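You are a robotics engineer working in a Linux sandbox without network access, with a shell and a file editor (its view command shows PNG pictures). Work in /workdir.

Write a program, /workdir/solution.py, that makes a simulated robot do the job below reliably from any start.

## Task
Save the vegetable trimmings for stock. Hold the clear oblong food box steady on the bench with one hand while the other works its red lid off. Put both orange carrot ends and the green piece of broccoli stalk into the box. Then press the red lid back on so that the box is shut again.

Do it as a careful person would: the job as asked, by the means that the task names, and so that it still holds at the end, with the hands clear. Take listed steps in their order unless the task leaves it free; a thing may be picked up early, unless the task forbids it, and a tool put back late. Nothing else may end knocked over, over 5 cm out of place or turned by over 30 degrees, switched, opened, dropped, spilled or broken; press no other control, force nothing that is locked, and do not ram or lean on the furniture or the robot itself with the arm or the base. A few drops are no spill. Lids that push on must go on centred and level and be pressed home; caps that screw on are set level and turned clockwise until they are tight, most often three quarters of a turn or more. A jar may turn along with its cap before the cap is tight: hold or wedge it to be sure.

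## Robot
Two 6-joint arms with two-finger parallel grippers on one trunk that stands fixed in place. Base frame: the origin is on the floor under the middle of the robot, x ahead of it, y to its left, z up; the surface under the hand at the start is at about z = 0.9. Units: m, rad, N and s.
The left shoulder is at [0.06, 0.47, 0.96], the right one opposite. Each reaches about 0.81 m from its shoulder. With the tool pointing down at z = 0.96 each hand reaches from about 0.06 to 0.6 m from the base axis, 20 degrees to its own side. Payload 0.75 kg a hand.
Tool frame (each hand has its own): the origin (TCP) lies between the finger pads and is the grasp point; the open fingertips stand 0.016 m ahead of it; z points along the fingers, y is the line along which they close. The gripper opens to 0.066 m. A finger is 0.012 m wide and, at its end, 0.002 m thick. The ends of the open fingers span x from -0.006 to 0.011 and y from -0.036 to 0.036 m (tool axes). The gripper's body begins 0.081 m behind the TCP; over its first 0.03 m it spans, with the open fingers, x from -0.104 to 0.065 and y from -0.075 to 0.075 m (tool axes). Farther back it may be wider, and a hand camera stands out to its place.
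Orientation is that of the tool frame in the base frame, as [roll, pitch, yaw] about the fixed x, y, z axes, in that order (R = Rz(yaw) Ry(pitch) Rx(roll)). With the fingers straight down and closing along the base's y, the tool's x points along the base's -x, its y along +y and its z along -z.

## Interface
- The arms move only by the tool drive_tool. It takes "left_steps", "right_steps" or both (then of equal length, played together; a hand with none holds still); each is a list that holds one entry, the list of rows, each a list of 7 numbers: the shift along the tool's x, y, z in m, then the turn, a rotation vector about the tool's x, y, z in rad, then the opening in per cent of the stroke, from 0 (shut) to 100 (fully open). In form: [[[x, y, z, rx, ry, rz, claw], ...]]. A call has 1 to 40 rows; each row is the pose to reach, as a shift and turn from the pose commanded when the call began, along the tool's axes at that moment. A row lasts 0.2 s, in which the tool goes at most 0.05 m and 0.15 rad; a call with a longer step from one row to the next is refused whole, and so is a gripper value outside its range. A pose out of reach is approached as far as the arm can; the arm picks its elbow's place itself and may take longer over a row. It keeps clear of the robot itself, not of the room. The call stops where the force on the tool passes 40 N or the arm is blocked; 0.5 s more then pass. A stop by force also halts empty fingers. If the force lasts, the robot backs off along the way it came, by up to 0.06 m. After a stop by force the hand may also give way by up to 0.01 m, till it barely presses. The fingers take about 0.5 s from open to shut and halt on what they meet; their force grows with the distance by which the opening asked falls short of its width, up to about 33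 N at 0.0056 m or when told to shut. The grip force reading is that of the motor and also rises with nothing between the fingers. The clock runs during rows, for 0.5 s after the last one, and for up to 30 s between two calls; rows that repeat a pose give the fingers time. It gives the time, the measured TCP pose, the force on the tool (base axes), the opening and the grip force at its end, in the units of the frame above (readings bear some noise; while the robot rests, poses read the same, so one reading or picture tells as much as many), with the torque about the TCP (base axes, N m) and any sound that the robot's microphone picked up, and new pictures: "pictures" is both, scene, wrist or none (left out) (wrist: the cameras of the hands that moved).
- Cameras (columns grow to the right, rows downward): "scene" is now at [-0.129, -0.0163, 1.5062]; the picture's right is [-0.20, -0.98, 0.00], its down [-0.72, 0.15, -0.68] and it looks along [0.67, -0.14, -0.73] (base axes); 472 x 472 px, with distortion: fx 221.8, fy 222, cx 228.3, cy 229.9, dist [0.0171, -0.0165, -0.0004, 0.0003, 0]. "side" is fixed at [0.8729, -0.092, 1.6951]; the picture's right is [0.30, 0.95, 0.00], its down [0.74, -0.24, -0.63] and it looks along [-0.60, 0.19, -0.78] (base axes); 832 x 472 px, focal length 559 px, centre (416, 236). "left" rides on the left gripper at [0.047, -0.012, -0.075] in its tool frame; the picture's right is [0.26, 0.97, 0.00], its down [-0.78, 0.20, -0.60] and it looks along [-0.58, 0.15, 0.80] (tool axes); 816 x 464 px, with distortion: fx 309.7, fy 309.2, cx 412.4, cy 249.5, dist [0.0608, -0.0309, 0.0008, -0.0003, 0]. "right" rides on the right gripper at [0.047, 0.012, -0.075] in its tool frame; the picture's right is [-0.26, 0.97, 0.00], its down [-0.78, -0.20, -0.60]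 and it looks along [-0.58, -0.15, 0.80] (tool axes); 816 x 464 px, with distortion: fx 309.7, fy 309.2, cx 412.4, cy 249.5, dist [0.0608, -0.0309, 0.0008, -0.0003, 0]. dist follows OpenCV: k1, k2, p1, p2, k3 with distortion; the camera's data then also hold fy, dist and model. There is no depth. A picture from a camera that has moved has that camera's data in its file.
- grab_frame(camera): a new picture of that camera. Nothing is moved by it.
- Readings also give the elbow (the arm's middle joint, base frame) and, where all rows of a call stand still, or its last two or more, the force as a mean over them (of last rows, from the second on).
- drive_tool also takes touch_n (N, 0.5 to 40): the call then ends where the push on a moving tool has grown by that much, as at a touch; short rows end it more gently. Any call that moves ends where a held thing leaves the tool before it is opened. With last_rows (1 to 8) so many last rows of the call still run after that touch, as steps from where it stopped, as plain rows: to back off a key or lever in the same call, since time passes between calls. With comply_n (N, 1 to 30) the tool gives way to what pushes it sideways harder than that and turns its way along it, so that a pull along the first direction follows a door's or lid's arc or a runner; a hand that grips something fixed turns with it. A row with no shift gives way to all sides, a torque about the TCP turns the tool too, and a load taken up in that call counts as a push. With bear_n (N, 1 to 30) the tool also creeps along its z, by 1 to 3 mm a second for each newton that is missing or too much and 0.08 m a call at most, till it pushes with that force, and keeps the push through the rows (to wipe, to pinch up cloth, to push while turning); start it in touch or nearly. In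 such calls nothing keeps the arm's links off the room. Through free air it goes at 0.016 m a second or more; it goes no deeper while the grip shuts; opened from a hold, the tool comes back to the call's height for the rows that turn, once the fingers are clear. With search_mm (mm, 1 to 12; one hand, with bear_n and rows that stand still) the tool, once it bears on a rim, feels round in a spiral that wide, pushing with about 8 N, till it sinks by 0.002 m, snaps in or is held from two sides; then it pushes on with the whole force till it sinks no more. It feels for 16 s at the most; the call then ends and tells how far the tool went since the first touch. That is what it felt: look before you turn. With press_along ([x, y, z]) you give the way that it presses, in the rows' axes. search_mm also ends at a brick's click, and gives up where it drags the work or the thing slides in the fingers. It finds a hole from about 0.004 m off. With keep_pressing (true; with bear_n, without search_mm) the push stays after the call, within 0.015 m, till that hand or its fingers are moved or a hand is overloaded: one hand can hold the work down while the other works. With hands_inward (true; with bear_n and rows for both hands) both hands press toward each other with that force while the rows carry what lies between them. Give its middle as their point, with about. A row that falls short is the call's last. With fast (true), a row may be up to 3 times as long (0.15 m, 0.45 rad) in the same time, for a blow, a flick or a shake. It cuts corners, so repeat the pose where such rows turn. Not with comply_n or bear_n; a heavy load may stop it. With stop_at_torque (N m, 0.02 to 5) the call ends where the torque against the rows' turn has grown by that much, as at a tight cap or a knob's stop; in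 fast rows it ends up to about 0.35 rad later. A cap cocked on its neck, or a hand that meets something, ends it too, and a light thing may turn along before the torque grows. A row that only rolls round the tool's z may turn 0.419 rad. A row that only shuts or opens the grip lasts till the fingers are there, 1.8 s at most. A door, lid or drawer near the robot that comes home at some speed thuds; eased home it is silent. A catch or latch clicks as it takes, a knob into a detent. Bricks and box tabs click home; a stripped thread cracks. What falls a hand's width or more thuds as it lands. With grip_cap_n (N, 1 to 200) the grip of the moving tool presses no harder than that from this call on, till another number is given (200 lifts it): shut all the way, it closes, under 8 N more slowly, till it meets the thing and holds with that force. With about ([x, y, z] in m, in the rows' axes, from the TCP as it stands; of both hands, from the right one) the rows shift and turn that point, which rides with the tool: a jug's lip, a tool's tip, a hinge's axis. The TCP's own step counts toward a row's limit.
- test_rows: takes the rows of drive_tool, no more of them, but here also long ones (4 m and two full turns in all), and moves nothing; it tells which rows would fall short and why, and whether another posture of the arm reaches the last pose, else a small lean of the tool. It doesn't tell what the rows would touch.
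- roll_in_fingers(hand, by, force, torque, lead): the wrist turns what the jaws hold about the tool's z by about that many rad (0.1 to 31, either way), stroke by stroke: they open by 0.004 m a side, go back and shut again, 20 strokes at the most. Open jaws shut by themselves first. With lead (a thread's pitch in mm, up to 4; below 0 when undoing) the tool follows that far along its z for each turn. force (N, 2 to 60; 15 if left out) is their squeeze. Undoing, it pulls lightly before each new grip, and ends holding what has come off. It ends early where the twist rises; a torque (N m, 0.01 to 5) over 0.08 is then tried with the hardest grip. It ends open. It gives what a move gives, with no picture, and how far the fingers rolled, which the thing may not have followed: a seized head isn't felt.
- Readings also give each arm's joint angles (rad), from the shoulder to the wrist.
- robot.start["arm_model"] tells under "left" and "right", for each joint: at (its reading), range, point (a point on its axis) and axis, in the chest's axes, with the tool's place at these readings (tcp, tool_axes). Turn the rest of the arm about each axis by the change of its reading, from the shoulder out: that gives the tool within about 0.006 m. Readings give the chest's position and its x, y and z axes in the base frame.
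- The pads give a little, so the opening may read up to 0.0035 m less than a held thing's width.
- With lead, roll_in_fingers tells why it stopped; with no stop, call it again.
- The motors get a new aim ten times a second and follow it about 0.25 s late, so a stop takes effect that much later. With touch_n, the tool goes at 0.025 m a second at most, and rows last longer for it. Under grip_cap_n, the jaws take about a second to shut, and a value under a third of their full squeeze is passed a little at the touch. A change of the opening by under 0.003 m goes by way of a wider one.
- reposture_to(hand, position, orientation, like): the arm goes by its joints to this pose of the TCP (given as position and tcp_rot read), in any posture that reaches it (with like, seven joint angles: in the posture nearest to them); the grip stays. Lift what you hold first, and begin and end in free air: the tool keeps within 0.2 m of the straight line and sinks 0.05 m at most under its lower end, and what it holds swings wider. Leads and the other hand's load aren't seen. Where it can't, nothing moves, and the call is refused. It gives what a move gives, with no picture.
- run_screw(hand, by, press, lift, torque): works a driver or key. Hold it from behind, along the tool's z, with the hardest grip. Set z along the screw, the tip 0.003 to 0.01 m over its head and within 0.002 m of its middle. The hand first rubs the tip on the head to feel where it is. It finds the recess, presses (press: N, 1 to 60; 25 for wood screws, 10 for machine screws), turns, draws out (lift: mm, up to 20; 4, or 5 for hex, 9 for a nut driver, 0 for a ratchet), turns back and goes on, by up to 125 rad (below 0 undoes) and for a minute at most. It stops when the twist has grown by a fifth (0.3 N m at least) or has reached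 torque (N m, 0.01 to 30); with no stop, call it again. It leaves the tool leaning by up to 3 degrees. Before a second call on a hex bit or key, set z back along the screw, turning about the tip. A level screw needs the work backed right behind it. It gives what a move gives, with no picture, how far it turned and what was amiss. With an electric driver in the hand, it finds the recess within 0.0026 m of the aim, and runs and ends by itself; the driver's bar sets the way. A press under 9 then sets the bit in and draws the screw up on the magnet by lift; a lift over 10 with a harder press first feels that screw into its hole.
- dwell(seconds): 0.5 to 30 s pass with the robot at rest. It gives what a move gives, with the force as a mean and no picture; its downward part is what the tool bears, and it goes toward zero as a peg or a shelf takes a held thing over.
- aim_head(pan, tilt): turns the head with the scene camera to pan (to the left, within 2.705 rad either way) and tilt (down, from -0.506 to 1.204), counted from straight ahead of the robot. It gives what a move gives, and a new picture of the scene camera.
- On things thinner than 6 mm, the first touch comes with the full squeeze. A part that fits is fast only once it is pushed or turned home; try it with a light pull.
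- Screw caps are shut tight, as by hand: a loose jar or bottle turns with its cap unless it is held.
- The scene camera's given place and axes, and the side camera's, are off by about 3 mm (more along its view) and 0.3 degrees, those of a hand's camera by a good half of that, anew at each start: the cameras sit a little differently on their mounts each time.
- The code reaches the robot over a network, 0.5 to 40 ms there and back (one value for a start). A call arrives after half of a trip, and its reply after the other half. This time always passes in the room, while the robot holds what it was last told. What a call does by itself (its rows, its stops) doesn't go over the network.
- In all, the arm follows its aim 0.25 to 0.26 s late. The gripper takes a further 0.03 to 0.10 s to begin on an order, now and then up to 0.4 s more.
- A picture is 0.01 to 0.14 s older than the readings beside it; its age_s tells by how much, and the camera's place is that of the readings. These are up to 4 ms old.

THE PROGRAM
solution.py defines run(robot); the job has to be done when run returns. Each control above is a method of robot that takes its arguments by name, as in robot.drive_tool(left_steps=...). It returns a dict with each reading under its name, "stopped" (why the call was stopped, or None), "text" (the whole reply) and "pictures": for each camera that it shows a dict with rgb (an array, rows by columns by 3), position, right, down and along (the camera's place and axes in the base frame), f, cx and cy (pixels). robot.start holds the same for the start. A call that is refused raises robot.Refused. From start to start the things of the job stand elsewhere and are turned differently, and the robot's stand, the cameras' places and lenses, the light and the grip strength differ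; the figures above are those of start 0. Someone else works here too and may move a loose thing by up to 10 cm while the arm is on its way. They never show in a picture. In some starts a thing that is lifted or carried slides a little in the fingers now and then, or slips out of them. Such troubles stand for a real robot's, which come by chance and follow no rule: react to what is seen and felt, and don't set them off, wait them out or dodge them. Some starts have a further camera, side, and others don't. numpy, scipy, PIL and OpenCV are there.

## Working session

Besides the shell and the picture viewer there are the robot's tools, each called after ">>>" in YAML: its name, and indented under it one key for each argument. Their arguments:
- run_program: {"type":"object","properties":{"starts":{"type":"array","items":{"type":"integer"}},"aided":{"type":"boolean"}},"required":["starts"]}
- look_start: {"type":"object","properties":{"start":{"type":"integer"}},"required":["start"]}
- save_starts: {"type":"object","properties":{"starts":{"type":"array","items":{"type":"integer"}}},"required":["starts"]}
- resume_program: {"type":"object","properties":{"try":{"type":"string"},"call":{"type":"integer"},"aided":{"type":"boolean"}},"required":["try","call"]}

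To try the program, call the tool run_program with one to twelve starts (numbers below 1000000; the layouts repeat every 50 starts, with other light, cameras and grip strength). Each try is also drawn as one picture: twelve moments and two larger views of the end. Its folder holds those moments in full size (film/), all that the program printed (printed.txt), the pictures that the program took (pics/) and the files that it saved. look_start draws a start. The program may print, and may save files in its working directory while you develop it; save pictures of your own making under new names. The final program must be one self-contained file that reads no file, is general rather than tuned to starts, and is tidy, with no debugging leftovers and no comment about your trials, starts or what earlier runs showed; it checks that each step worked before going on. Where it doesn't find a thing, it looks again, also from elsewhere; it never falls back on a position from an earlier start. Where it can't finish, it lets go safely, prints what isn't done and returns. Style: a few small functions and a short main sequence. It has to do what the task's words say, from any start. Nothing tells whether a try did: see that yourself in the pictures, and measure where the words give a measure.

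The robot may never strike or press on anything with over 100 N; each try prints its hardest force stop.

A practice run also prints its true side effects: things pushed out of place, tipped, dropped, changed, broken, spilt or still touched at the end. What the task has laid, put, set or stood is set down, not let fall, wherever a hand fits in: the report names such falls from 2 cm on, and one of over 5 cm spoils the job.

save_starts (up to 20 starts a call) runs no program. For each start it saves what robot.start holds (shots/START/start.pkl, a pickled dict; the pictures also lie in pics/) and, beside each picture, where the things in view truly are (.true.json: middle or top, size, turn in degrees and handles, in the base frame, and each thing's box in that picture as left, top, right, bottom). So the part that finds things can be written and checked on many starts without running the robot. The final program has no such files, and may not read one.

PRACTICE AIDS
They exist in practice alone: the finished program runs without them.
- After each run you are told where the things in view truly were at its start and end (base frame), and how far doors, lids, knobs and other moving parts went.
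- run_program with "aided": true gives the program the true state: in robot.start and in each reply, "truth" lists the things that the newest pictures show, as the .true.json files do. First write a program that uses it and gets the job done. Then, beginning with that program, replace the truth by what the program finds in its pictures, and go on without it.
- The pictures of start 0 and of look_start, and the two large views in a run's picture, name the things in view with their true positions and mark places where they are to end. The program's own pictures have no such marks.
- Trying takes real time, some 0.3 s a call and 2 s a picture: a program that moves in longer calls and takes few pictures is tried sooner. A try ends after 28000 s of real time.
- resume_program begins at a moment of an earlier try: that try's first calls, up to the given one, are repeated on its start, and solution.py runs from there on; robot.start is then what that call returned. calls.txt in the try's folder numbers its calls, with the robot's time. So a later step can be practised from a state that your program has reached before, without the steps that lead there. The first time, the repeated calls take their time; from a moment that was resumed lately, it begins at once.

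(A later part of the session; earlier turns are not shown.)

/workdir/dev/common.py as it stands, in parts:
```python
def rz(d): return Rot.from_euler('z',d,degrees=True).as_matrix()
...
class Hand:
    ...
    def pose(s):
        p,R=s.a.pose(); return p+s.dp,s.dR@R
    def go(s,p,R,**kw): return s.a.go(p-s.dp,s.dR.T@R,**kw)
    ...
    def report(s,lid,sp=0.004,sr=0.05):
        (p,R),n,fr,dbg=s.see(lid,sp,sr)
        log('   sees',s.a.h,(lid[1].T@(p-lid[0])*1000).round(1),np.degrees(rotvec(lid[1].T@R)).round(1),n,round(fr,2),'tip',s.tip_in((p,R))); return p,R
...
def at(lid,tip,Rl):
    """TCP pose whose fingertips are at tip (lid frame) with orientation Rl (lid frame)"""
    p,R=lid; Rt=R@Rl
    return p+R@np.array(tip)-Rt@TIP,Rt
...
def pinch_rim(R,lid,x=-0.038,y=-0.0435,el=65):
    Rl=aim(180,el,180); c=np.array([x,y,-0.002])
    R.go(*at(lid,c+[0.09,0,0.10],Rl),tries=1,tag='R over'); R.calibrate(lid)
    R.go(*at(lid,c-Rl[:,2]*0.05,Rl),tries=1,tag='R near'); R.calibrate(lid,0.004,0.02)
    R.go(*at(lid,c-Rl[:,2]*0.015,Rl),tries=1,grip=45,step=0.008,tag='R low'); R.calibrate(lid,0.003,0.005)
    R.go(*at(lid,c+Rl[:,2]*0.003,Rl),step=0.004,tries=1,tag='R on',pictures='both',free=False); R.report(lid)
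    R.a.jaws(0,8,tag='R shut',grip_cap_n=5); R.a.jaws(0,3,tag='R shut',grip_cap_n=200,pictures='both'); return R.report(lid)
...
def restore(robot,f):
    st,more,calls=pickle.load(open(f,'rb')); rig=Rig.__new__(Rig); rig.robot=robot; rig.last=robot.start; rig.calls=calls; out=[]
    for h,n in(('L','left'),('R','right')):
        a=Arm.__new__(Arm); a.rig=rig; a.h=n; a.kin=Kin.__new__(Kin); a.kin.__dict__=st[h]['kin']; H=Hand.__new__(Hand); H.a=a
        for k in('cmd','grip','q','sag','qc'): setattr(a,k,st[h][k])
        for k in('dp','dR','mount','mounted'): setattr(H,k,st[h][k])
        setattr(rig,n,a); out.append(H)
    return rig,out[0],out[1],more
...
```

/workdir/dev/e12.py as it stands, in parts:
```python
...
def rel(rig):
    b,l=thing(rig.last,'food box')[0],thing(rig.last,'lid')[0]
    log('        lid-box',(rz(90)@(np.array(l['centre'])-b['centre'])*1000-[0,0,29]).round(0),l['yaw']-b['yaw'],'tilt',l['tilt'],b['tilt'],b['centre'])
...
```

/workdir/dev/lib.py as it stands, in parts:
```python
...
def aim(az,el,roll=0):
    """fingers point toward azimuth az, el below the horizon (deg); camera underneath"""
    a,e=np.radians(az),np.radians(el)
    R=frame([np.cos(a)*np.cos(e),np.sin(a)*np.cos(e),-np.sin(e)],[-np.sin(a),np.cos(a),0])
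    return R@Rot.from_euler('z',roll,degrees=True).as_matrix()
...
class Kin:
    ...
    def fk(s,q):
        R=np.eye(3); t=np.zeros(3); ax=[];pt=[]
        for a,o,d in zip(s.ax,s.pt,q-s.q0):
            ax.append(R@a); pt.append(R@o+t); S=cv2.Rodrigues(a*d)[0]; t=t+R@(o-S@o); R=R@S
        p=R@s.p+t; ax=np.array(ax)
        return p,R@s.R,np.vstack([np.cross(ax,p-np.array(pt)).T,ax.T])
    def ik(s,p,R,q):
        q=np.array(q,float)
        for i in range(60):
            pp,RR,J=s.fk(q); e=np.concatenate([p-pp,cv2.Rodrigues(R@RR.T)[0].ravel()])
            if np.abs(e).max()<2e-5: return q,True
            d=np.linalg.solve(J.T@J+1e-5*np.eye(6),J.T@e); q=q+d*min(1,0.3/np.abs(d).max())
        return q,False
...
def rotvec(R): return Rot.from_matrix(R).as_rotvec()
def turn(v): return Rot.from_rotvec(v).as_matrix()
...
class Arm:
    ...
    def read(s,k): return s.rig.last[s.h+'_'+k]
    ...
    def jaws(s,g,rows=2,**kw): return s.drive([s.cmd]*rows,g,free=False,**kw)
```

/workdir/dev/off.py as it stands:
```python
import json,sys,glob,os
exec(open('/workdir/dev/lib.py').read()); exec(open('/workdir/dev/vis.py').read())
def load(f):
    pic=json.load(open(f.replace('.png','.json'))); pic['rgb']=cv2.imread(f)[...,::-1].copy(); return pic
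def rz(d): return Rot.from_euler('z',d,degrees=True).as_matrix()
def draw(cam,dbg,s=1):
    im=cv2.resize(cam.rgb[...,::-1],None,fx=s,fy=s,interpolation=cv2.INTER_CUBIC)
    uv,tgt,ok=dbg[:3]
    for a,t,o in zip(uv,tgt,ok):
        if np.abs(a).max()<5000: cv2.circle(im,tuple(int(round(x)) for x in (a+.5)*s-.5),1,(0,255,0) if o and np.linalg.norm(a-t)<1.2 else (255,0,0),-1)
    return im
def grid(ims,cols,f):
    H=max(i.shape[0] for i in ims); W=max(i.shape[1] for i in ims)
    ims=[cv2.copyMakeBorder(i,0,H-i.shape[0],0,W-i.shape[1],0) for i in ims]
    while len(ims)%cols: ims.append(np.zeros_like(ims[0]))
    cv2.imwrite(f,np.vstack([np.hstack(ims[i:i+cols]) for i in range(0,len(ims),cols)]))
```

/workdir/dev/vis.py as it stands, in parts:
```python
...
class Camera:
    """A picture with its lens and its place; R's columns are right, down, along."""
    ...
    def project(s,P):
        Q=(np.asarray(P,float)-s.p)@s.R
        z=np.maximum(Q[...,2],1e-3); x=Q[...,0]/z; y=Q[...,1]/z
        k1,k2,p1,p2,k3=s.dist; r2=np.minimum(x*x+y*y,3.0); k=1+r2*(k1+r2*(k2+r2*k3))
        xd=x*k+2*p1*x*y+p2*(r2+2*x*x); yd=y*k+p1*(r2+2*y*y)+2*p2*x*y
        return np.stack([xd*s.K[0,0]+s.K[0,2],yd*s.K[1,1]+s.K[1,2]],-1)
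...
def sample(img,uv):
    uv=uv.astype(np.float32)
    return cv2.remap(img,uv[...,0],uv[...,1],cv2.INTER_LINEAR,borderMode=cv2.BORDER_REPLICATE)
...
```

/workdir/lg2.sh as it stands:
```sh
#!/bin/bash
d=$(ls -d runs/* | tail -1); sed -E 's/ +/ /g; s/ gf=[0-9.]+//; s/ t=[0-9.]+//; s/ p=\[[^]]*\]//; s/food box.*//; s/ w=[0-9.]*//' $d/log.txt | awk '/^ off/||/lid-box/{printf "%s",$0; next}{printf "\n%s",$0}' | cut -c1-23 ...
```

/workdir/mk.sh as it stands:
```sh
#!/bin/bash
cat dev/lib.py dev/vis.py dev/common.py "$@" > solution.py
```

```bash
cd /workdir; tail -20 runs/018_start0/calls.txt; ls runs/018_start0; grep -E "^\[(4[5-9]|79|8[0-5]|94|95)\]" runs/018_start0/log.txt | sed -E 's/ +/ /g' | cut -c1-260
```

```text
76 92.3 s drive_tool
77 94.1 s drive_tool
78 95.2 s drive_tool
79 96.2 s drive_tool
80 97.5 s drive_tool
81 98.4 s drive_tool
82 98.5 s grab_frame
83 100.0 s drive_tool
84 101.8 s drive_tool
85 102.5 s drive_tool
86 103.2 s drive_tool
87 104.0 s drive_tool
88 104.7 s drive_tool
89 105.5 s drive_tool
90 106.2 s drive_tool
91 106.9 s drive_tool
92 107.7 s drive_tool
93 108.4 s drive_tool
94 109.1 s drive_tool
95 110.3 s drive_tool
calls.txt
film
film.png
log.txt
pics
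printed.txt
solution.py
state84.pkl
[45] [6, -7, -5] 7 7 right t=52.8 p=[ 0.3077 -0.1156 0.9963] cmd-p=[ 0.5 -2.6 9. ] F=[10.2, 13.4, 1.2] w=0.0108 gf=30.2 food box [0.363, -0.149, 0.93] y-93.0 t0 | lid [0.352, -0.147, 0.981] y-92.0 t10
[46] [8, -7, -5] 0 7 right t=54.0 p=[ 0.3092 -0.123 0.9908] cmd-p=[-1.2 -1.1 7.6] F=[9.5, 12.9, 0.6] w=0.0108 gf=30.1 food box [0.364, -0.153, 0.93] y-93.0 t0 | lid [0.352, -0.153, 0.971] y-92.0 t6
[47] [8, 7, -5] 0 7 right t=55.5 p=[ 0.3215 -0.1236 0.9909] cmd-p=[ 2.2 1.3 -2.3] F=[-10.7, -8.7, -3.6] w=0.0108 gf=30.2 food box [0.368, -0.153, 0.93] y-95.0 t0 | lid [0.365, -0.153, 0.971] y-92.0 t6
[48] [8, 9, -7] 0 0 right t=56.6 p=[ 0.3275 -0.122 0.9936] cmd-p=[ 2. -0.4 -7.4] F=[-11.8, -7.4, 1.9] w=0.0108 gf=31.0 food box [0.371, -0.152, 0.93] y-95.0 t0 | lid [0.368, -0.152, 0.969] y-92.0 t2
[49] [8, 9, -10] 0 0 right t=57.8 p=[ 0.3287 -0.1216 0.9916] cmd-p=[ 0.2 -2.9 -12.3] F=[-4.5, -2.5, 8.7] w=0.0108 gf=31.1 food box [0.373, -0.151, 0.93] y-95.0 t0 | lid [0.369, -0.152, 0.968] y-92.0 t4
[79] [8, 9, -10] 0 0 right t=96.2 p=[ 0.3507 -0.1429 0.9859] cmd-p=[ 0.8 -1. -8.5] F=[-7.2, -2.8, 3.5] w=0.0108 gf=30.4 food box [0.388, -0.179, 0.93] y-99.0 t0 | lid [0.388, -0.179, 0.961] y-99.0 t1
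[80] let go right t=97.5 p=[ 0.3507 -0.1428 0.9856] cmd-p=[ 0.8 -1.1 -8.2] F=[-2.3, -1.2, 6.5] w=0.0266 gf=0.1 food box [0.392, -0.18, 0.93] y-100.0 t0 | lid [0.393, -0.18, 0.96] y-100.0 t0
[81] up right t=98.4 p=[ 0.3511 -0.1451 1.0246] cmd-p=[ 0.9 0.8 14. ] F=[0.6, 0.8, -7.4] w=0.0266 gf=0.0 ['heard: snap'] food box [0.392, -0.18, 0.93] y-100.0 t0 | lid [0.393, -0.18, 0.961] y-100.0 t0
[83] over right t=100.0 p=[ 0.3957 -0.1816 1.0071] cmd-p=[1.2 1.3 0.4] F=[-12.4, -10.0, -5.0] w=0.0 gf=25.7 food box [0.392, -0.18, 0.93] y-100.0 t0 | lid [0.393, -0.18, 0.961] y-100.0 t0
[84] on right t=101.8 p=[ 0.3927 -0.1795 0.9906] cmd-p=[-1. 1.2 -6.3] F=[2.8, 2.5, 5.7] w=0.0 gf=25.8 food box [0.392, -0.18, 0.93] y-100.0 t0 | lid [0.393, -0.18, 0.961] y-100.0 t0
[85] press right t=102.5 p=[ 0.3926 -0.1791 0.9877] cmd-p=[-0.9 0.8 -6.4] F=[1.8, 0.4, 5.9] w=0.0 gf=25.7 food box [0.392, -0.18, 0.93] y-100.0 t0 | lid [0.393, -0.18, 0.961] y-100.0 t0
[94] press right t=109.1 p=[ 0.3949 -0.177 0.9825] cmd-p=[ -3.2 -1.3 -28.2] F=[6.8, 5.1, 35.6] w=0.0 gf=25.8 food box [0.395, -0.178, 0.93] y-100.0 t0 | lid [0.395, -0.178, 0.96] y-100.0 t0
[95] up right t=110.3 p=[ 0.3919 -0.1825 1.0328] cmd-p=[3.3 1.1 1.5] F=[-12.8, -8.9, -6.4] w=0.0 gf=25.7 food box [0.393, -0.179, 0.93] y-100.0 t0 | lid [0.394, -0.179, 0.961] y-100.0 t0
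```

View /workdir/runs/018_start0/film.png

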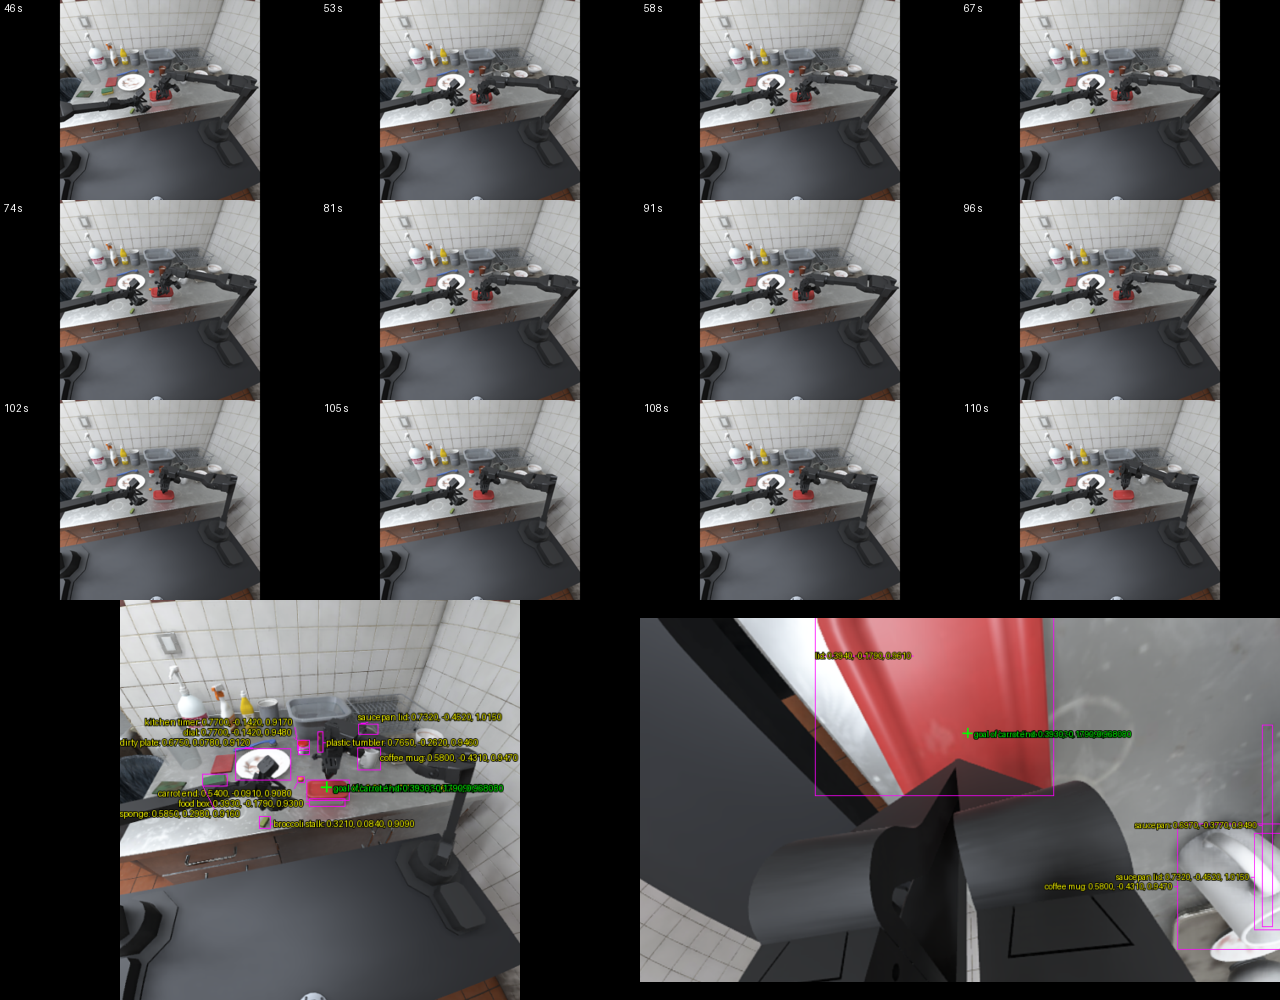

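```bash
cd /workdir; python3 - <<'E'
s=open('dev/e12.py').read(); s=s[:s.index('def run')]
open('dev/seat.py','w').write(s)
E
cat > dev/e13.py <<'E'
def run(robot):
    rig,L,R,m=restore(robot,'/workdir/runs/018_start0/state84.pkl'); lid=m['lid']
    R.go(R.pose()[0]+[0,0,0.05],R.pose()[1],grip=100,tries=1,pictures='both'); lid=R.report(lid,0.005,0.02)
    lid=pinch_rim(R,lid,x=0.0); p,Rt=R.pose()
    for d in(0.005,0.01,0.015):
        R.go(p+[0,0,d],Rt,tries=1,step=0.003,tag='up',pictures='scene'); rel(rig)
    R.go(p,Rt,tries=1,step=0.003,tag='down',pictures='scene'); rel(rig)
    R.a.jaws(40,3,pictures='scene',tag='let go'); rel(rig)
    R.go(p+[0,0,0.05],Rt,tries=1,tag='up',pictures='scene'); rel(rig)
E
./mk.sh dev/seat.py dev/e13.py
```

```text
(no output)
```

>>> resume_program:
  try: "018_start0"
  call: 84
  aided: true

```text
start 0: the program ran to its end; ended at 125 s after 19 calls; force stops 0; side effects: none; picture: runs/019_start0/film.png
truly, at the start (base frame, m): food box middle [0.36, -0.142, 0.93], turned -90.0 degrees; carrot end middle [0.446, -0.118, 0.908], turned -151.0 degrees; broccoli stalk middle [0.321, 0.084, 0.909], turned -32.0 degrees; carrot end middle [0.54, -0.091, 0.908], turned 0.0 degrees; lid middle [0.36, -0.142, 0.959], turned -90.0 degrees; worn scouring pad middle [0.6, 0.5, 0.905]; sponge middle [0.585, 0.298, 0.916]; coffee mug middle [0.58, -0.431, 0.947], turned 110.0 degrees
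truly, at the end (base frame, m): food box middle [0.393, -0.175, 0.93], turned -100.0 degrees; carrot end middle [0.448, -0.117, 0.908], turned -151.0 degrees; broccoli stalk middle [0.321, 0.084, 0.909], turned -32.0 degrees; carrot end middle [0.54, -0.091, 0.908], turned 0.0 degrees; lid middle [0.393, -0.175, 0.961], turned -100.0 degrees; coffee mug middle [0.58, -0.431, 0.947], turned 110.0 degrees; dirty plate middle [0.675, 0.078, 0.912], turned -90.0 degrees; sponge middle [0.585, 0.298, 0.916]; dial middle [0.77, -0.142, 0.948], turned to 0.0 degrees (shut 0.0, open 355.0); plastic tumbler middle [0.765, -0.262, 0.946], turned -90.0 degrees; kitchen timer middle [0.77, -0.142, 0.917], turned -90.0 degrees
truly, parts that move: top drawer slides from 0 (shut) to 420 (open) mm: 0 at the start, 0 to 0 on the way, 0 at the end; dial turns from 0 (shut) to 355 (open) degrees: 0 at the start, 0 to 0 on the way, 0 at the end
```

```bash
cd /workdir; ./lg2.sh
```

```text
[85] right cmd-p=[-0.9 -0.2 15.1] F=[0.2, -0.6, -7.2]  off [-0.4 0.5 -4.4] [-0.3 0.1 0.1]
 sees right [ 1.1 -2.8 -1.8] [-0.1 0.2 0.6] 77 1.0 tip [-4.2 1.1 50.6]
[87] R over right cmd-p=[-2.2 -0.5 4.2] F=[11.9, 5.2, 5.4]  off [-0.3 -0.6 4.9] [ 0.1 -0.3 0.2]
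 calib right [ -1.6 -4.3 -10.5] [-1.5 -0.4 2.1] 69 0.96 tip [ 93.3 -43.1 97.6]
[89] R near right cmd-p=[-0. 2. -5.4] F=[-0.7, -1.9, 4.7]  off [-1. -0.1 -1.1] [-0.1 0.2 0. ]
 calib right [-3.6 -2.2 -8.7] [-0.8 -0.7 2.8] 61 1.0 tip [ 19.4 -47. 43.9]
[91] R low right cmd-p=[-1.1 0.2 -7.1] F=[1.2, -0.4, 6.1]  off [0.9 0.9 1.2] [ 0.1 -0. -0.1]
 calib right [-4.7 0.1 -8.4] [-0.7 -0.7 2.9] 53 0.69 tip [ 3.1 -44.1 13. ]
[93] R on right cmd-p=[ -2.5 1.6 -10.5] F=[-2.4, -4.8, 10.7]  off [ 0.8 -1.1 3.6] [ 0.3 -0.7 -0.1]
 sees right [-1.3 1.3 0.1] [ 0.5 -0.6 -0.4] 50 0.62 tip [ 1. -43.8 -0.7]
[95] R shut right cmd-p=[ -2.9 -0.1 -10.5] F=[-0.4, -1.6, 10.3] 
[96] R shut right cmd-p=[ -2.6 -0.4 -10.7] F=[1.6, 0.2, 12.6] 
 sees right [-2.6 0.5 -0.1] [ 0.5 -0.5 -0.8] 56 0.75 tip [ 0.5 -43.2 -0.2]
[98] up right cmd-p=[-0.9 2. 12.2] F=[0.8, -0.9, -10.0]  off [-0.2 -0.8 -3.3] [-0.4 0.4 -0. ] lid-box [0. 1. 2.] 0.0 tilt 0 0 [0.392, -0.178, 0.931]
[99] up right cmd-p=[ 0.7 1.9 13.3] F=[1.7, 1.3, -9.9]  off [-1.8 0. -1.1] [0. 0. 0.5] lid-box [0. 0. 1.] 0.0 tilt 0 0 [0.391, -0.176, 0.939]
[100] up right cmd-p=[ 0.8 2.3 14. ] F=[1.1, 0.4, -10.6]  off [-0.3 -0.5 -0.6] [-0.2 -0.1 0.1] lid-box [0. 0. 2.] 0.0 tilt 0 0 [0.393, -0.177, 0.944]
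[101] down right cmd-p=[ 0.1 1.5 -5.1] F=[0.8, 0.6, 5.6]  off [0.2 0.9 3.2] [ 0.3 -0.4 -0.6] lid-box [ 1. -0. 1.] 0.0 tilt 1 1 [0.394, -0.175, 0.934]
[102] let go right cmd-p=[ 0.1 0.9 -3.7] F=[-1.9, -1.3, 3.7]  lid-box [0. 0. 2.] 0.0 tilt 0 0 [0.393, -0.175, 0.93]
[103] up right cmd-p=[ 0.7 1.3 11.8] F=[0.7, 0.4, -8.5]  off [-0.8 -0.4 -1. ] [0.1 0. 0.1] lid-box [0. 0. 2.] 0.0 tilt 0 0 [0.393, -0.175, 0.93]
```

```bash
cd /workdir
cat > t11.py <<'E'
exec(open('dev/off.py').read()); exec(open('dev/common.py').read())
def T(s):
    out={}
    for f in glob.glob(f'shots/{s}/pics/*.true.json'):
        j=json.load(open(f)); j=j['things'] if isinstance(j,dict) else j
        for t in j: out[(t['name'],tuple(t.get('centre',t.get('top',[0,0,0]))))]=t
    return out
for s in range(35):
    st=pickle.load(open(f'shots/{s}/start.pkl','rb')); tt=T(s)
    b=[np.array(k[1]) for k in tt if k[0]=='lid'][0]; lid=(np.array([b[0],b[1],0.968]),rz(-90))
    K=Kin(st,'left'); q0=np.array(st['left_joint angles'])[K.k]; res=[]
    for phi in(45,40,35,30,25):
        p,R=at(lid,[-0.0565,-0.0056,-0.0612],aim(23,phi)); q=q0; p0,R0,_=K.fk(q)
        for i in range(1,11): q,ok=K.ik(p0+(p-p0)*i/10,turn(rotvec(R@R0.T)*i/10)@R0,q)
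        res.append('%d:%s'%(phi,'%.2f'%q[2] if ok and (q>K.lim[:,0]).all() and (q<K.lim[:,1]).all() else 'X'))
    veg=[np.array(k[1]) for k in tt if k[0] in('carrot end','broccoli stalk')]
    print(s,b[:2],' '.join(res),'| plate',[round(np.linalg.norm((v-b)[:2]-[0.315,0.22])-0.135,3) for v in veg],'R',[round(np.linalg.norm(v[:2]-[0.06,-0.47]),2) for v in veg],'L',[round(np.linalg.norm(v[:2]-[0.06,0.47]),2) for v in veg], 'side' in st['pictures'])
print(K.lim)
E
python3 t11.py | sed 's/np.float64//g; s/[()]//g'
```

```text
0 [ 0.36  -0.142] 45:1.46 40:1.54 35:1.61 30:1.67 25:1.73 | plate [0.166, 0.219, 0.081] R [0.52, 0.61, 0.61] L [0.7, 0.47, 0.74] True
1 [ 0.31 -0.2 ] 45:1.27 40:1.37 35:1.45 30:1.52 25:1.57 | plate [0.147, 0.21, 0.127] R [0.47, 0.49, 0.64] L [0.76, 0.55, 0.5] True
2 [ 0.31  -0.251] 45:0.92 40:1.05 35:1.15 30:1.24 25:1.30 | plate [0.154, 0.225, 0.09] R [0.44, 0.46, 0.51] L [0.82, 0.57, 0.82] True
3 [ 0.31  -0.129] 45:1.63 40:1.71 35:1.78 30:X 25:X | plate [0.147, 0.122, 0.035] R [0.59, 0.67, 0.7] L [0.52, 0.46, 0.54] True
4 [ 0.36  -0.124] 45:1.54 40:1.62 35:1.69 30:1.75 25:1.80 | plate [0.094, 0.041, 0.119] R [0.63, 0.72, 0.66] L [0.77, 0.57, 0.53] True
5 [ 0.31  -0.183] 45:1.37 40:1.46 35:1.54 30:1.60 25:X | plate [0.118, 0.095, 0.129] R [0.51, 0.65, 0.52] L [0.76, 0.52, 0.61] True
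6 [ 0.36  -0.187] 45:1.22 40:1.32 35:1.40 30:1.47 25:1.53 | plate [0.145, 0.16, 0.057] R [0.52, 0.53, 0.66] L [0.77, 0.63, 0.6] True
7 [ 0.36  -0.174] 45:1.29 40:1.39 35:1.47 30:1.53 25:1.59 | plate [0.158, 0.071, 0.055] R [0.55, 0.71, 0.65] L [0.59, 0.56, 0.62] True
8 [ 0.36 -0.15] 45:1.42 40:1.50 35:1.58 30:1.64 25:1.69 | plate [0.154, 0.075, 0.082] R [0.53, 0.61, 0.66] L [0.75, 0.66, 0.58] True
9 [ 0.31  -0.191] 45:1.33 40:1.42 35:1.50 30:1.56 25:1.62 | plate [0.116, 0.113, 0.168] R [0.55, 0.63, 0.53] L [0.59, 0.51, 0.54] True
10 [ 0.324 -0.15 ] 45:1.51 40:1.59 35:1.66 30:1.72 25:X | plate [0.072, 0.164, 0.145] R [0.59, 0.54, 0.62] L [0.64, 0.57, 0.5] True
11 [ 0.36  -0.215] 45:1.04 40:1.15 35:1.25 30:1.33 25:1.39 | plate [0.197, 0.097, 0.115] R [0.46, 0.56, 0.63] L [0.83, 0.68, 0.56] True
12 [ 0.46  -0.143] 45:1.10 40:1.20 35:1.29 30:1.36 25:1.42 | plate [0.193, 0.233, 0.144] R [0.59, 0.59, 0.72] L [0.83, 0.58, 0.57] True
13 [ 0.31  -0.256] 45:0.88 40:1.01 35:1.12 30:1.21 25:1.28 | plate [0.181, 0.21, 0.143] R [0.42, 0.48, 0.56] L [0.85, 0.56, 0.55] True
14 [ 0.31  -0.084] 45:1.82 40:1.89 35:1.96 30:2.01 25:X | plate [0.103, 0.198, 0.14] R [0.59, 0.66, 0.7] L [0.65, 0.4, 0.42] True
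15 [ 0.41  -0.176] 45:1.11 40:1.22 35:1.31 30:1.38 25:1.44 | plate [0.135, 0.178, 0.094] R [0.57, 0.68, 0.69] L [0.72, 0.51, 0.6] True
16 [ 0.31 -0.09] 45:1.80 40:1.87 35:1.93 30:1.99 25:X | plate [0.07, 0.198, 0.052] R [0.63, 0.64, 0.65] L [0.7, 0.41, 0.58] True
17 [ 0.31  -0.195] 45:1.30 40:1.40 35:1.48 30:1.54 25:1.60 | plate [0.179, 0.12, 0.065] R [0.44, 0.51, 0.63] L [0.78, 0.66, 0.56] True
18 [ 0.31  -0.182] 45:1.38 40:1.46 35:1.54 30:1.61 25:X | plate [0.133, 0.186, 0.111] R [0.49, 0.52, 0.53] L [0.73, 0.55, 0.63] True
19 [ 0.31  -0.196] 45:1.30 40:1.39 35:1.47 30:1.54 25:1.59 | plate [0.124, 0.206, 0.07] R [0.5, 0.59, 0.61] L [0.78, 0.46, 0.57] True
20 [ 0.31  -0.117] 45:1.69 40:1.76 35:1.83 30:1.88 25:1.93 | plate [0.189, 0.114, 0.114] R [0.49, 0.71, 0.59] L [0.75, 0.45, 0.56] True
21 [ 0.31  -0.129] 45:1.63 40:1.71 35:1.78 30:X 25:X | plate [0.194, 0.075, 0.137] R [0.47, 0.7, 0.65] L [0.72, 0.49, 0.46] True
22 [ 0.31  -0.181] 45:1.38 40:1.47 35:1.55 30:1.61 25:X | plate [0.078, 0.219, 0.097] R [0.55, 0.56, 0.56] L [0.74, 0.47, 0.6] True
23 [ 0.31  -0.257] 45:0.86 40:1.00 35:1.11 30:1.20 25:1.27 | plate [0.169, 0.181, 0.113] R [0.45, 0.5, 0.47] L [0.64, 0.57, 0.72] True
24 [ 0.31  -0.198] 45:1.29 40:1.38 35:1.46 30:1.53 25:1.58 | plate [0.127, 0.224, 0.141] R [0.5, 0.5, 0.61] L [0.8, 0.52, 0.5] True
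25 [ 0.31  -0.138] 45:1.59 40:1.67 35:1.74 30:1.80 25:X | plate [0.196, 0.185, 0.106] R [0.47, 0.62, 0.58] L [0.77, 0.44, 0.58] True
26 [ 0.31  -0.169] 45:1.44 40:1.53 35:1.60 30:X 25:X | plate [0.082, 0.092, 0.038] R [0.57, 0.54, 0.63] L [0.77, 0.7, 0.6] True
27 [ 0.31 -0.2 ] 45:1.28 40:1.37 35:1.45 30:1.52 25:1.58 | plate [0.139, 0.213, 0.173] R [0.47, 0.52, 0.48] L [0.74, 0.51, 0.62] True
28 [ 0.31  -0.197] 45:1.29 40:1.39 35:1.47 30:1.53 25:1.59 | plate [0.144, 0.245, 0.17] R [0.51, 0.46, 0.57] L [0.6, 0.56, 0.51] True
29 [ 0.36  -0.139] 45:1.47 40:1.55 35:1.63 30:1.69 25:1.74 | plate [0.178, 0.164, 0.092] R [0.51, 0.7, 0.68] L [0.71, 0.45, 0.54] True
30 [ 0.31  -0.186] 45:1.35 40:1.44 35:1.52 30:1.59 25:X | plate [0.103, 0.219, 0.089] R [0.54, 0.58, 0.63] L [0.63, 0.45, 0.54] True
31 [ 0.36  -0.154] 45:1.40 40:1.48 35:1.56 30:1.62 25:1.68 | plate [0.105, 0.2, 0.031] R [0.62, 0.67, 0.69] L [0.83, 0.44, 0.61] True
32 [ 0.31  -0.175] 45:1.41 40:1.50 35:1.57 30:1.64 25:X | plate [0.077, 0.231, 0.187] R [0.56, 0.56, 0.52] L [0.73, 0.46, 0.55] True
33 [ 0.36  -0.137] 45:1.48 40:1.56 35:1.63 30:1.70 25:1.75 | plate [0.193, 0.076, 0.115] R [0.56, 0.74, 0.58] L [0.55, 0.53, 0.72] True
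34 [ 0.36  -0.195] 45:1.17 40:1.27 35:1.36 30:1.43 25:1.49 | plate [0.141, 0.142, 0.089] R [0.51, 0.63, 0.59] L [0.75, 0.53, 0.64] True
[[-3.0543  3.0543]
 [-1.8151  1.2217]
 [ 0.0349  3.1067]
 [-3.0543  3.0543]
 [-1.8326  2.1991]
 [-3.0543  3.0543]]
```

```bash
cd /workdir; cat > t12.py <<'E'
exec(open('dev/off.py').read()); exec(open('dev/common.py').read())
def T(s):
    out={}
    for f in glob.glob(f'shots/{s}/pics/*.true.json'):
        j=json.load(open(f)); j=j['things'] if isinstance(j,dict) else j
        for t in j: out[(t['name'],tuple(t.get('centre',t.get('top',[0,0,0]))))]=t
    return out
if __name__=='__main__':
  for s in range(35):
    st=pickle.load(open(f'shots/{s}/start.pkl','rb')); tt=T(s)
    b=[np.array(k[1]) for k in tt if k[0]=='lid'][0]; lid=(np.array([b[0],b[1],0.968]),rz(-90))
    K=Kin(st,'left'); q=np.array(st['left_joint angles'])[K.k]; res=[]
    Rl=aim(23,35); c=np.array([-0.0565,-0.0056,-0.0612]); fw=rz(23)[:,0]
    for tip in(c-fw*0.08+[0,0,0.14],c-fw*0.06+[0,0,0.075],c-Rl[:,2]*0.05,c-Rl[:,2]*0.016,c):
        p,R=at(lid,tip,Rl); p0,R0,_=K.fk(q)
        for i in range(1,21): q,ok=K.ik(p0+(p-p0)*i/20,turn(rotvec(R@R0.T)*i/20)@R0,q)
        res.append('%5.2f %5.2f %5.2f'%tuple(q[3:]))
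    print('%2d'%s,b[:2],' | '.join(res))
E
python3 t12.py
```

```text
 0 [ 0.36  -0.142]  0.34  0.37 -0.40 |  0.60  0.20 -0.67 |  1.08  0.12 -1.15 |  1.07  0.11 -1.14 |  1.03  0.11 -1.09
 1 [ 0.31 -0.2 ] -0.08  0.38  0.10 | -0.14  0.21  0.16 | -0.24  0.11  0.26 | -0.21  0.12  0.23 | -0.19  0.13  0.21
 2 [ 0.31  -0.251] -0.14  0.45  0.17 | -0.20  0.30  0.24 | -0.26  0.23  0.30 | -0.22  0.25  0.25 | -0.20  0.27  0.23
 3 [ 0.31  -0.129]  0.10  0.32 -0.12 |  0.25  0.12 -0.27 |  1.62  0.03 -1.65 |  2.03  0.03 -2.05 |  2.08  0.03 -2.10
 4 [ 0.36  -0.124]  0.40  0.36 -0.48 |  0.74  0.20 -0.82 |  1.32  0.13 -1.41 |  1.36  0.12 -1.44 |  1.34  0.12 -1.42
 5 [ 0.31  -0.183] -0.05  0.36  0.06 | -0.09  0.18  0.10 | -0.20  0.08  0.21 | -0.18  0.08  0.18 | -0.16  0.09  0.17
 6 [ 0.36  -0.187]  0.19  0.39 -0.22 |  0.30  0.23 -0.34 |  0.47  0.15 -0.51 |  0.41  0.15 -0.45 |  0.38  0.16 -0.42
 7 [ 0.36  -0.174]  0.23  0.38 -0.27 |  0.38  0.22 -0.43 |  0.63  0.13 -0.68 |  0.56  0.14 -0.61 |  0.52  0.14 -0.57
 8 [ 0.36 -0.15]  0.31  0.37 -0.36 |  0.54  0.20 -0.60 |  0.96  0.12 -1.03 |  0.93  0.12 -0.99 |  0.88  0.12 -0.94
 9 [ 0.31  -0.191] -0.07  0.37  0.08 | -0.12  0.19  0.13 | -0.22  0.10  0.24 | -0.20  0.10  0.21 | -0.18  0.11  0.19
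10 [ 0.324 -0.15 ]  0.12  0.34 -0.14 |  0.25  0.15 -0.27 |  0.76  0.05 -0.79 |  0.79  0.05 -0.81 |  0.74  0.05 -0.76
11 [ 0.36  -0.215]  0.11  0.43 -0.14 |  0.17  0.27 -0.19 |  0.23  0.19 -0.26 |  0.20  0.21 -0.22 |  0.18  0.22 -0.20
12 [ 0.46  -0.143]  0.58  0.52 -0.72 |  0.77  0.39 -0.92 |  0.93  0.32 -1.09 |  0.87  0.32 -1.02 |  0.83  0.32 -0.97
13 [ 0.31  -0.256] -0.15  0.46  0.18 | -0.21  0.31  0.24 | -0.26  0.24  0.30 | -0.22  0.27  0.25 | -0.20  0.29  0.23
14 [ 0.31  -0.084]  0.27  0.31 -0.32 |  0.75  0.12 -0.80 |  2.21  0.09 -2.26 |  2.43  0.10 -2.49 |  2.49  0.11 -2.54
15 [ 0.41  -0.176]  0.39  0.45 -0.47 |  0.56  0.30 -0.65 |  0.73  0.23 -0.83 |  0.66  0.23 -0.75 |  0.62  0.24 -0.70
16 [ 0.31 -0.09]  0.25  0.31 -0.29 |  0.68  0.11 -0.73 |  2.20  0.08 -2.25 |  2.43  0.09 -2.48 |  2.49  0.10 -2.53
17 [ 0.31  -0.195] -0.07  0.37  0.09 | -0.13  0.20  0.14 | -0.23  0.10  0.25 | -0.21  0.11  0.22 | -0.19  0.12  0.20
18 [ 0.31  -0.182] -0.05  0.36  0.05 | -0.08  0.18  0.09 | -0.18  0.08  0.19 | -0.17  0.08  0.17 | -0.15  0.09  0.16
19 [ 0.31  -0.196] -0.07  0.37  0.09 | -0.13  0.20  0.14 | -0.23  0.11  0.25 | -0.21  0.11  0.22 | -0.19  0.12  0.20
20 [ 0.31  -0.117]  0.14  0.31 -0.17 |  0.37  0.12 -0.40 |  1.99  0.04 -2.02 |  2.30  0.05 -2.33 |  2.36  0.05 -2.38
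21 [ 0.31  -0.129]  0.10  0.32 -0.12 |  0.24  0.12 -0.26 |  1.64  0.03 -1.66 |  2.06  0.03 -2.07 |  2.11  0.03 -2.13
22 [ 0.31  -0.181] -0.05  0.35  0.05 | -0.09  0.18  0.09 | -0.19  0.08  0.20 | -0.17  0.08  0.18 | -0.15  0.09  0.16
23 [ 0.31  -0.257] -0.15  0.46  0.18 | -0.20  0.32  0.24 | -0.26  0.24  0.29 | -0.22  0.27  0.25 | -0.20  0.29  0.23
24 [ 0.31  -0.198] -0.08  0.37  0.09 | -0.13  0.21  0.15 | -0.24  0.11  0.26 | -0.21  0.12  0.23 | -0.19  0.13  0.21
25 [ 0.31  -0.138]  0.07  0.32 -0.08 |  0.17  0.13 -0.18 |  1.12  0.02 -1.13 |  1.54  0.02 -1.55 |  1.54  0.02 -1.56
26 [ 0.31  -0.169] -0.02  0.34  0.02 | -0.03  0.16  0.03 | -0.09  0.06  0.09 | -0.08  0.06  0.09 | -0.08  0.06  0.08
27 [ 0.31 -0.2 ] -0.08  0.38  0.10 | -0.14  0.21  0.15 | -0.24  0.11  0.26 | -0.21  0.12  0.23 | -0.19  0.13  0.21
28 [ 0.31  -0.197] -0.08  0.37  0.09 | -0.13  0.20  0.15 | -0.24  0.11  0.26 | -0.21  0.12  0.23 | -0.19  0.12  0.21
29 [ 0.36  -0.139]  0.35  0.36 -0.41 |  0.62  0.20 -0.70 |  1.12  0.12 -1.20 |  1.12  0.11 -1.19 |  1.08  0.11 -1.15
30 [ 0.31  -0.186] -0.06  0.36  0.06 | -0.10  0.19  0.11 | -0.21  0.09  0.22 | -0.18  0.09  0.19 | -0.17  0.10  0.18
31 [ 0.36  -0.154]  0.29  0.37 -0.35 |  0.51  0.20 -0.57 |  0.90  0.12 -0.97 |  0.86  0.12 -0.92 |  0.81  0.12 -0.87
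32 [ 0.31  -0.175] -0.03  0.35  0.04 | -0.06  0.17  0.07 | -0.15  0.07  0.16 | -0.14  0.07  0.14 | -0.13  0.07  0.13
33 [ 0.36  -0.137]  0.35  0.36 -0.42 |  0.64  0.20 -0.71 |  1.15  0.12 -1.23 |  1.15  0.11 -1.22 |  1.12  0.11 -1.19
34 [ 0.36  -0.195]  0.17  0.40 -0.20 |  0.26  0.24 -0.30 |  0.39  0.16 -0.43 |  0.34  0.17 -0.37 |  0.31  0.18 -0.34
```

```bash
cd /workdir; cat > t13.py <<'E'
from t12 import *
ims=[]
for s in range(0,35):
    st=pickle.load(open(f'shots/{s}/start.pkl','rb')); cam=Camera(st['pictures']['scene']); tt=T(s)
    b=[np.array(k[1]) for k in tt if k[0]=='lid'][0]
    gx,gy=np.meshgrid(b[1]+np.arange(0.5,-0.4,-0.003),b[0]+np.arange(0.45,-0.2,-0.003))
    uv=cam.project(np.stack([gy,gx,0*gx+0.9],-1)); ims.append(sample(cam.rgb,uv)[...,::-1].copy())
    cv2.putText(ims[-1],str(s),(4,14),0,0.5,(0,255,255),1)
grid(ims,6,'v/a.png')
print({(t['name'],tuple(t['size'])) for s in range(35) for k,t in T(s).items() if k[0] in('lid','carrot end','broccoli stalk','food box')})
E
python3 t13.py
```

```text
{('carrot end', (0.032, 0.032, 0.017)), ('lid', (0.17, 0.098, 0.017)), ('broccoli stalk', (0.045, 0.022, 0.018)), ('food box', (0.162, 0.09, 0.061))}
```

View /workdir/v/a.png

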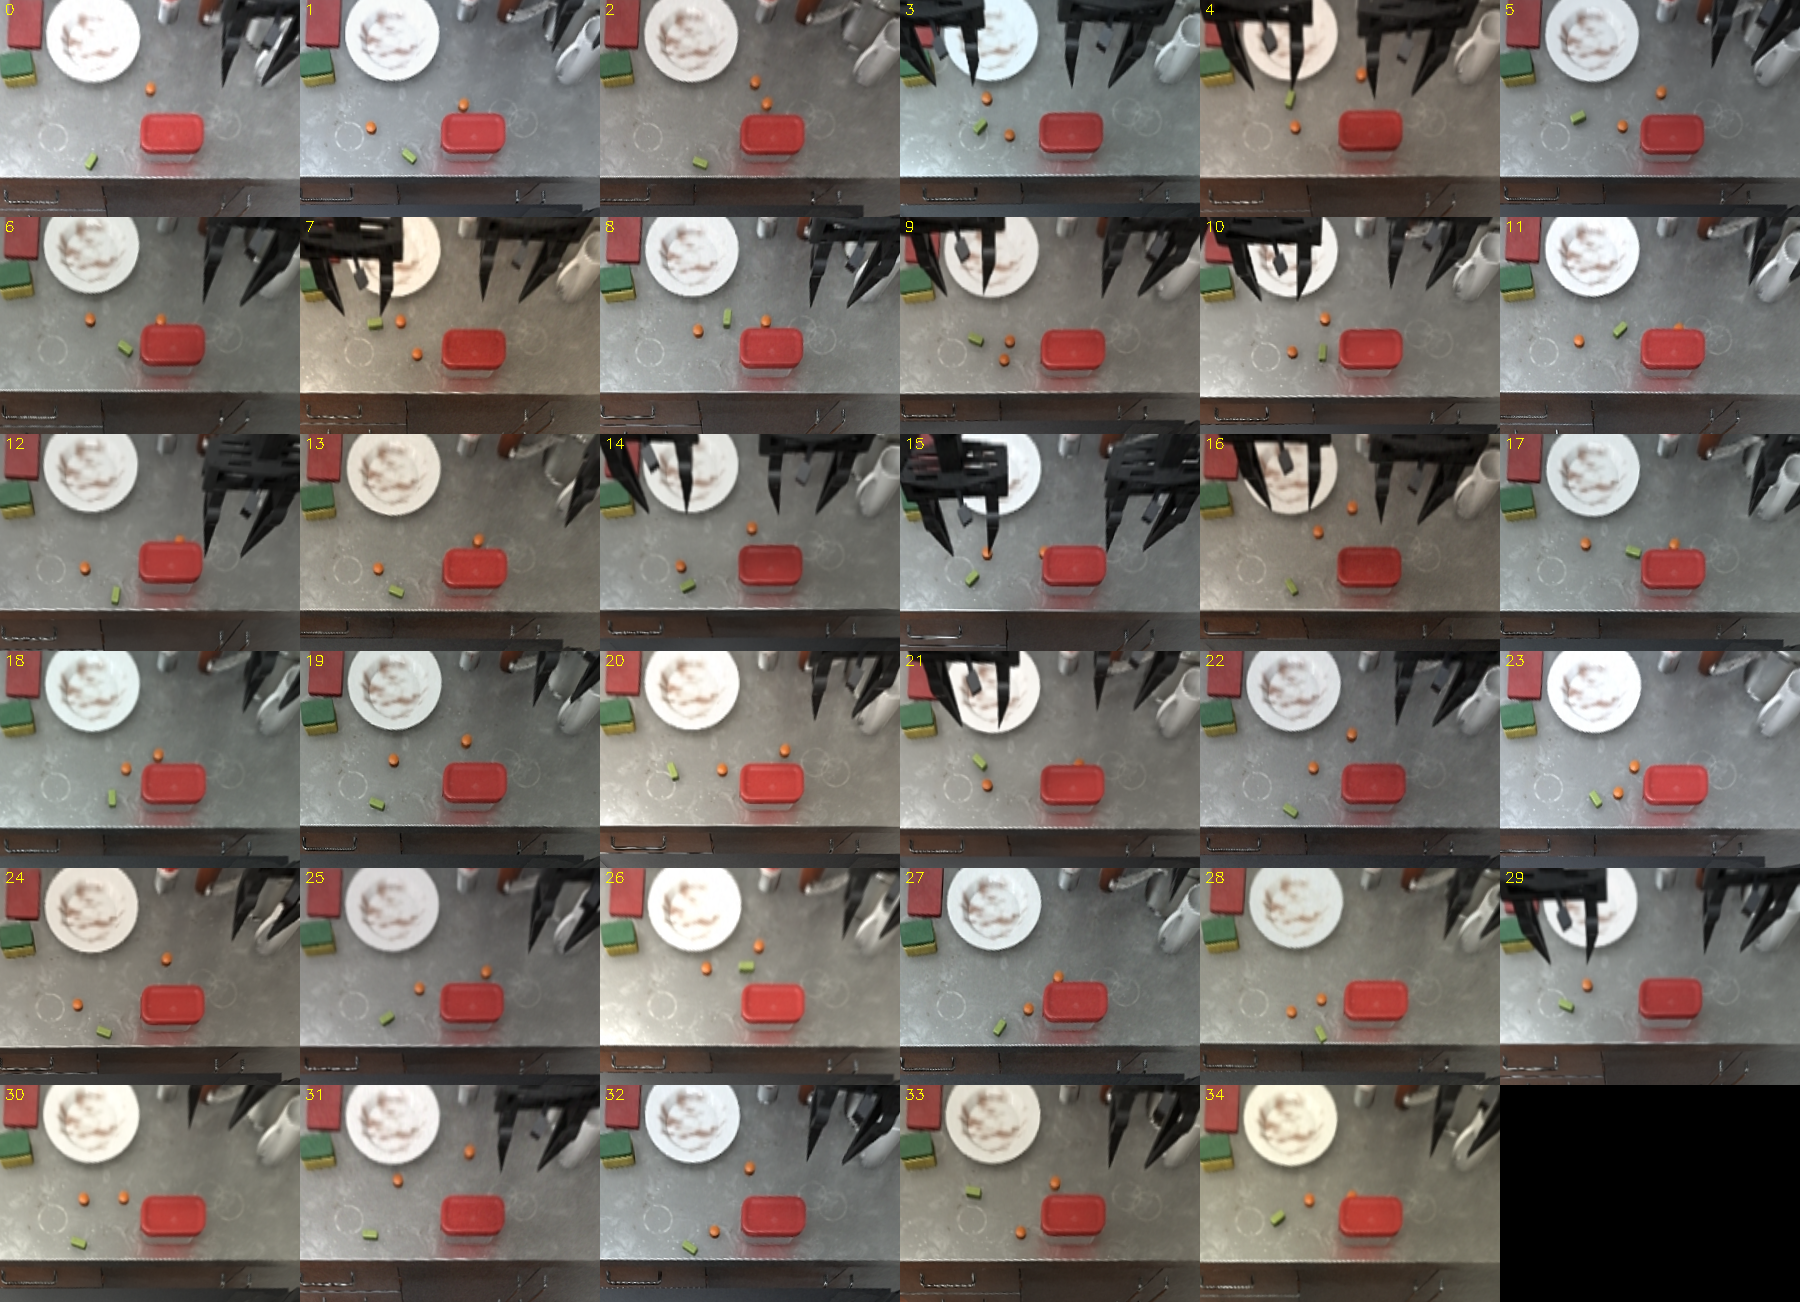

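```bash
cd /workdir; python3 - <<'E'
exec(open('dev/off.py').read())
P='runs/015_start0/pics/'
def crop(f,x,y,w,h,s): return cv2.resize(cv2.imread(f)[y:y+h,x:x+w],None,fx=s,fy=s,interpolation=cv2.INTER_CUBIC)
a=[crop(P+'058_left.png',465,170,190,95,4),crop(P+'059_left.png',465,70,190,95,4),crop(P+'062_right.png',440,175,130,130,4),crop(P+'061_right.png',265,0,290,195,2.7)]
# broccoli close-ups from start pictures
best=[]
for s in range(35):
    for c in('left','right'):
        f=glob.glob(f'shots/{s}/pics/*{c}.true.json')[0]; j=json.load(open(f)); j=j['things'] if isinstance(j,dict) else j
        for t in j:
            if t['name']=='broccoli stalk':
                b=t['box']; best.append(((b[2]-b[0])*(b[3]-b[1]),f.replace('.true.json','.png'),b))
best.sort(reverse=True)
row=[crop(f,max(int(b[0])-10,0),max(int(b[1])-10,0),75,75,5) for _,f,b in best[:8]]
grid(a,2,'v/a.png'); grid(row,4,'v/b.png')
E
```

```text
Traceback (most recent call last):
  File "<stdin>", line 12, in <module>
KeyError: 'box'
```

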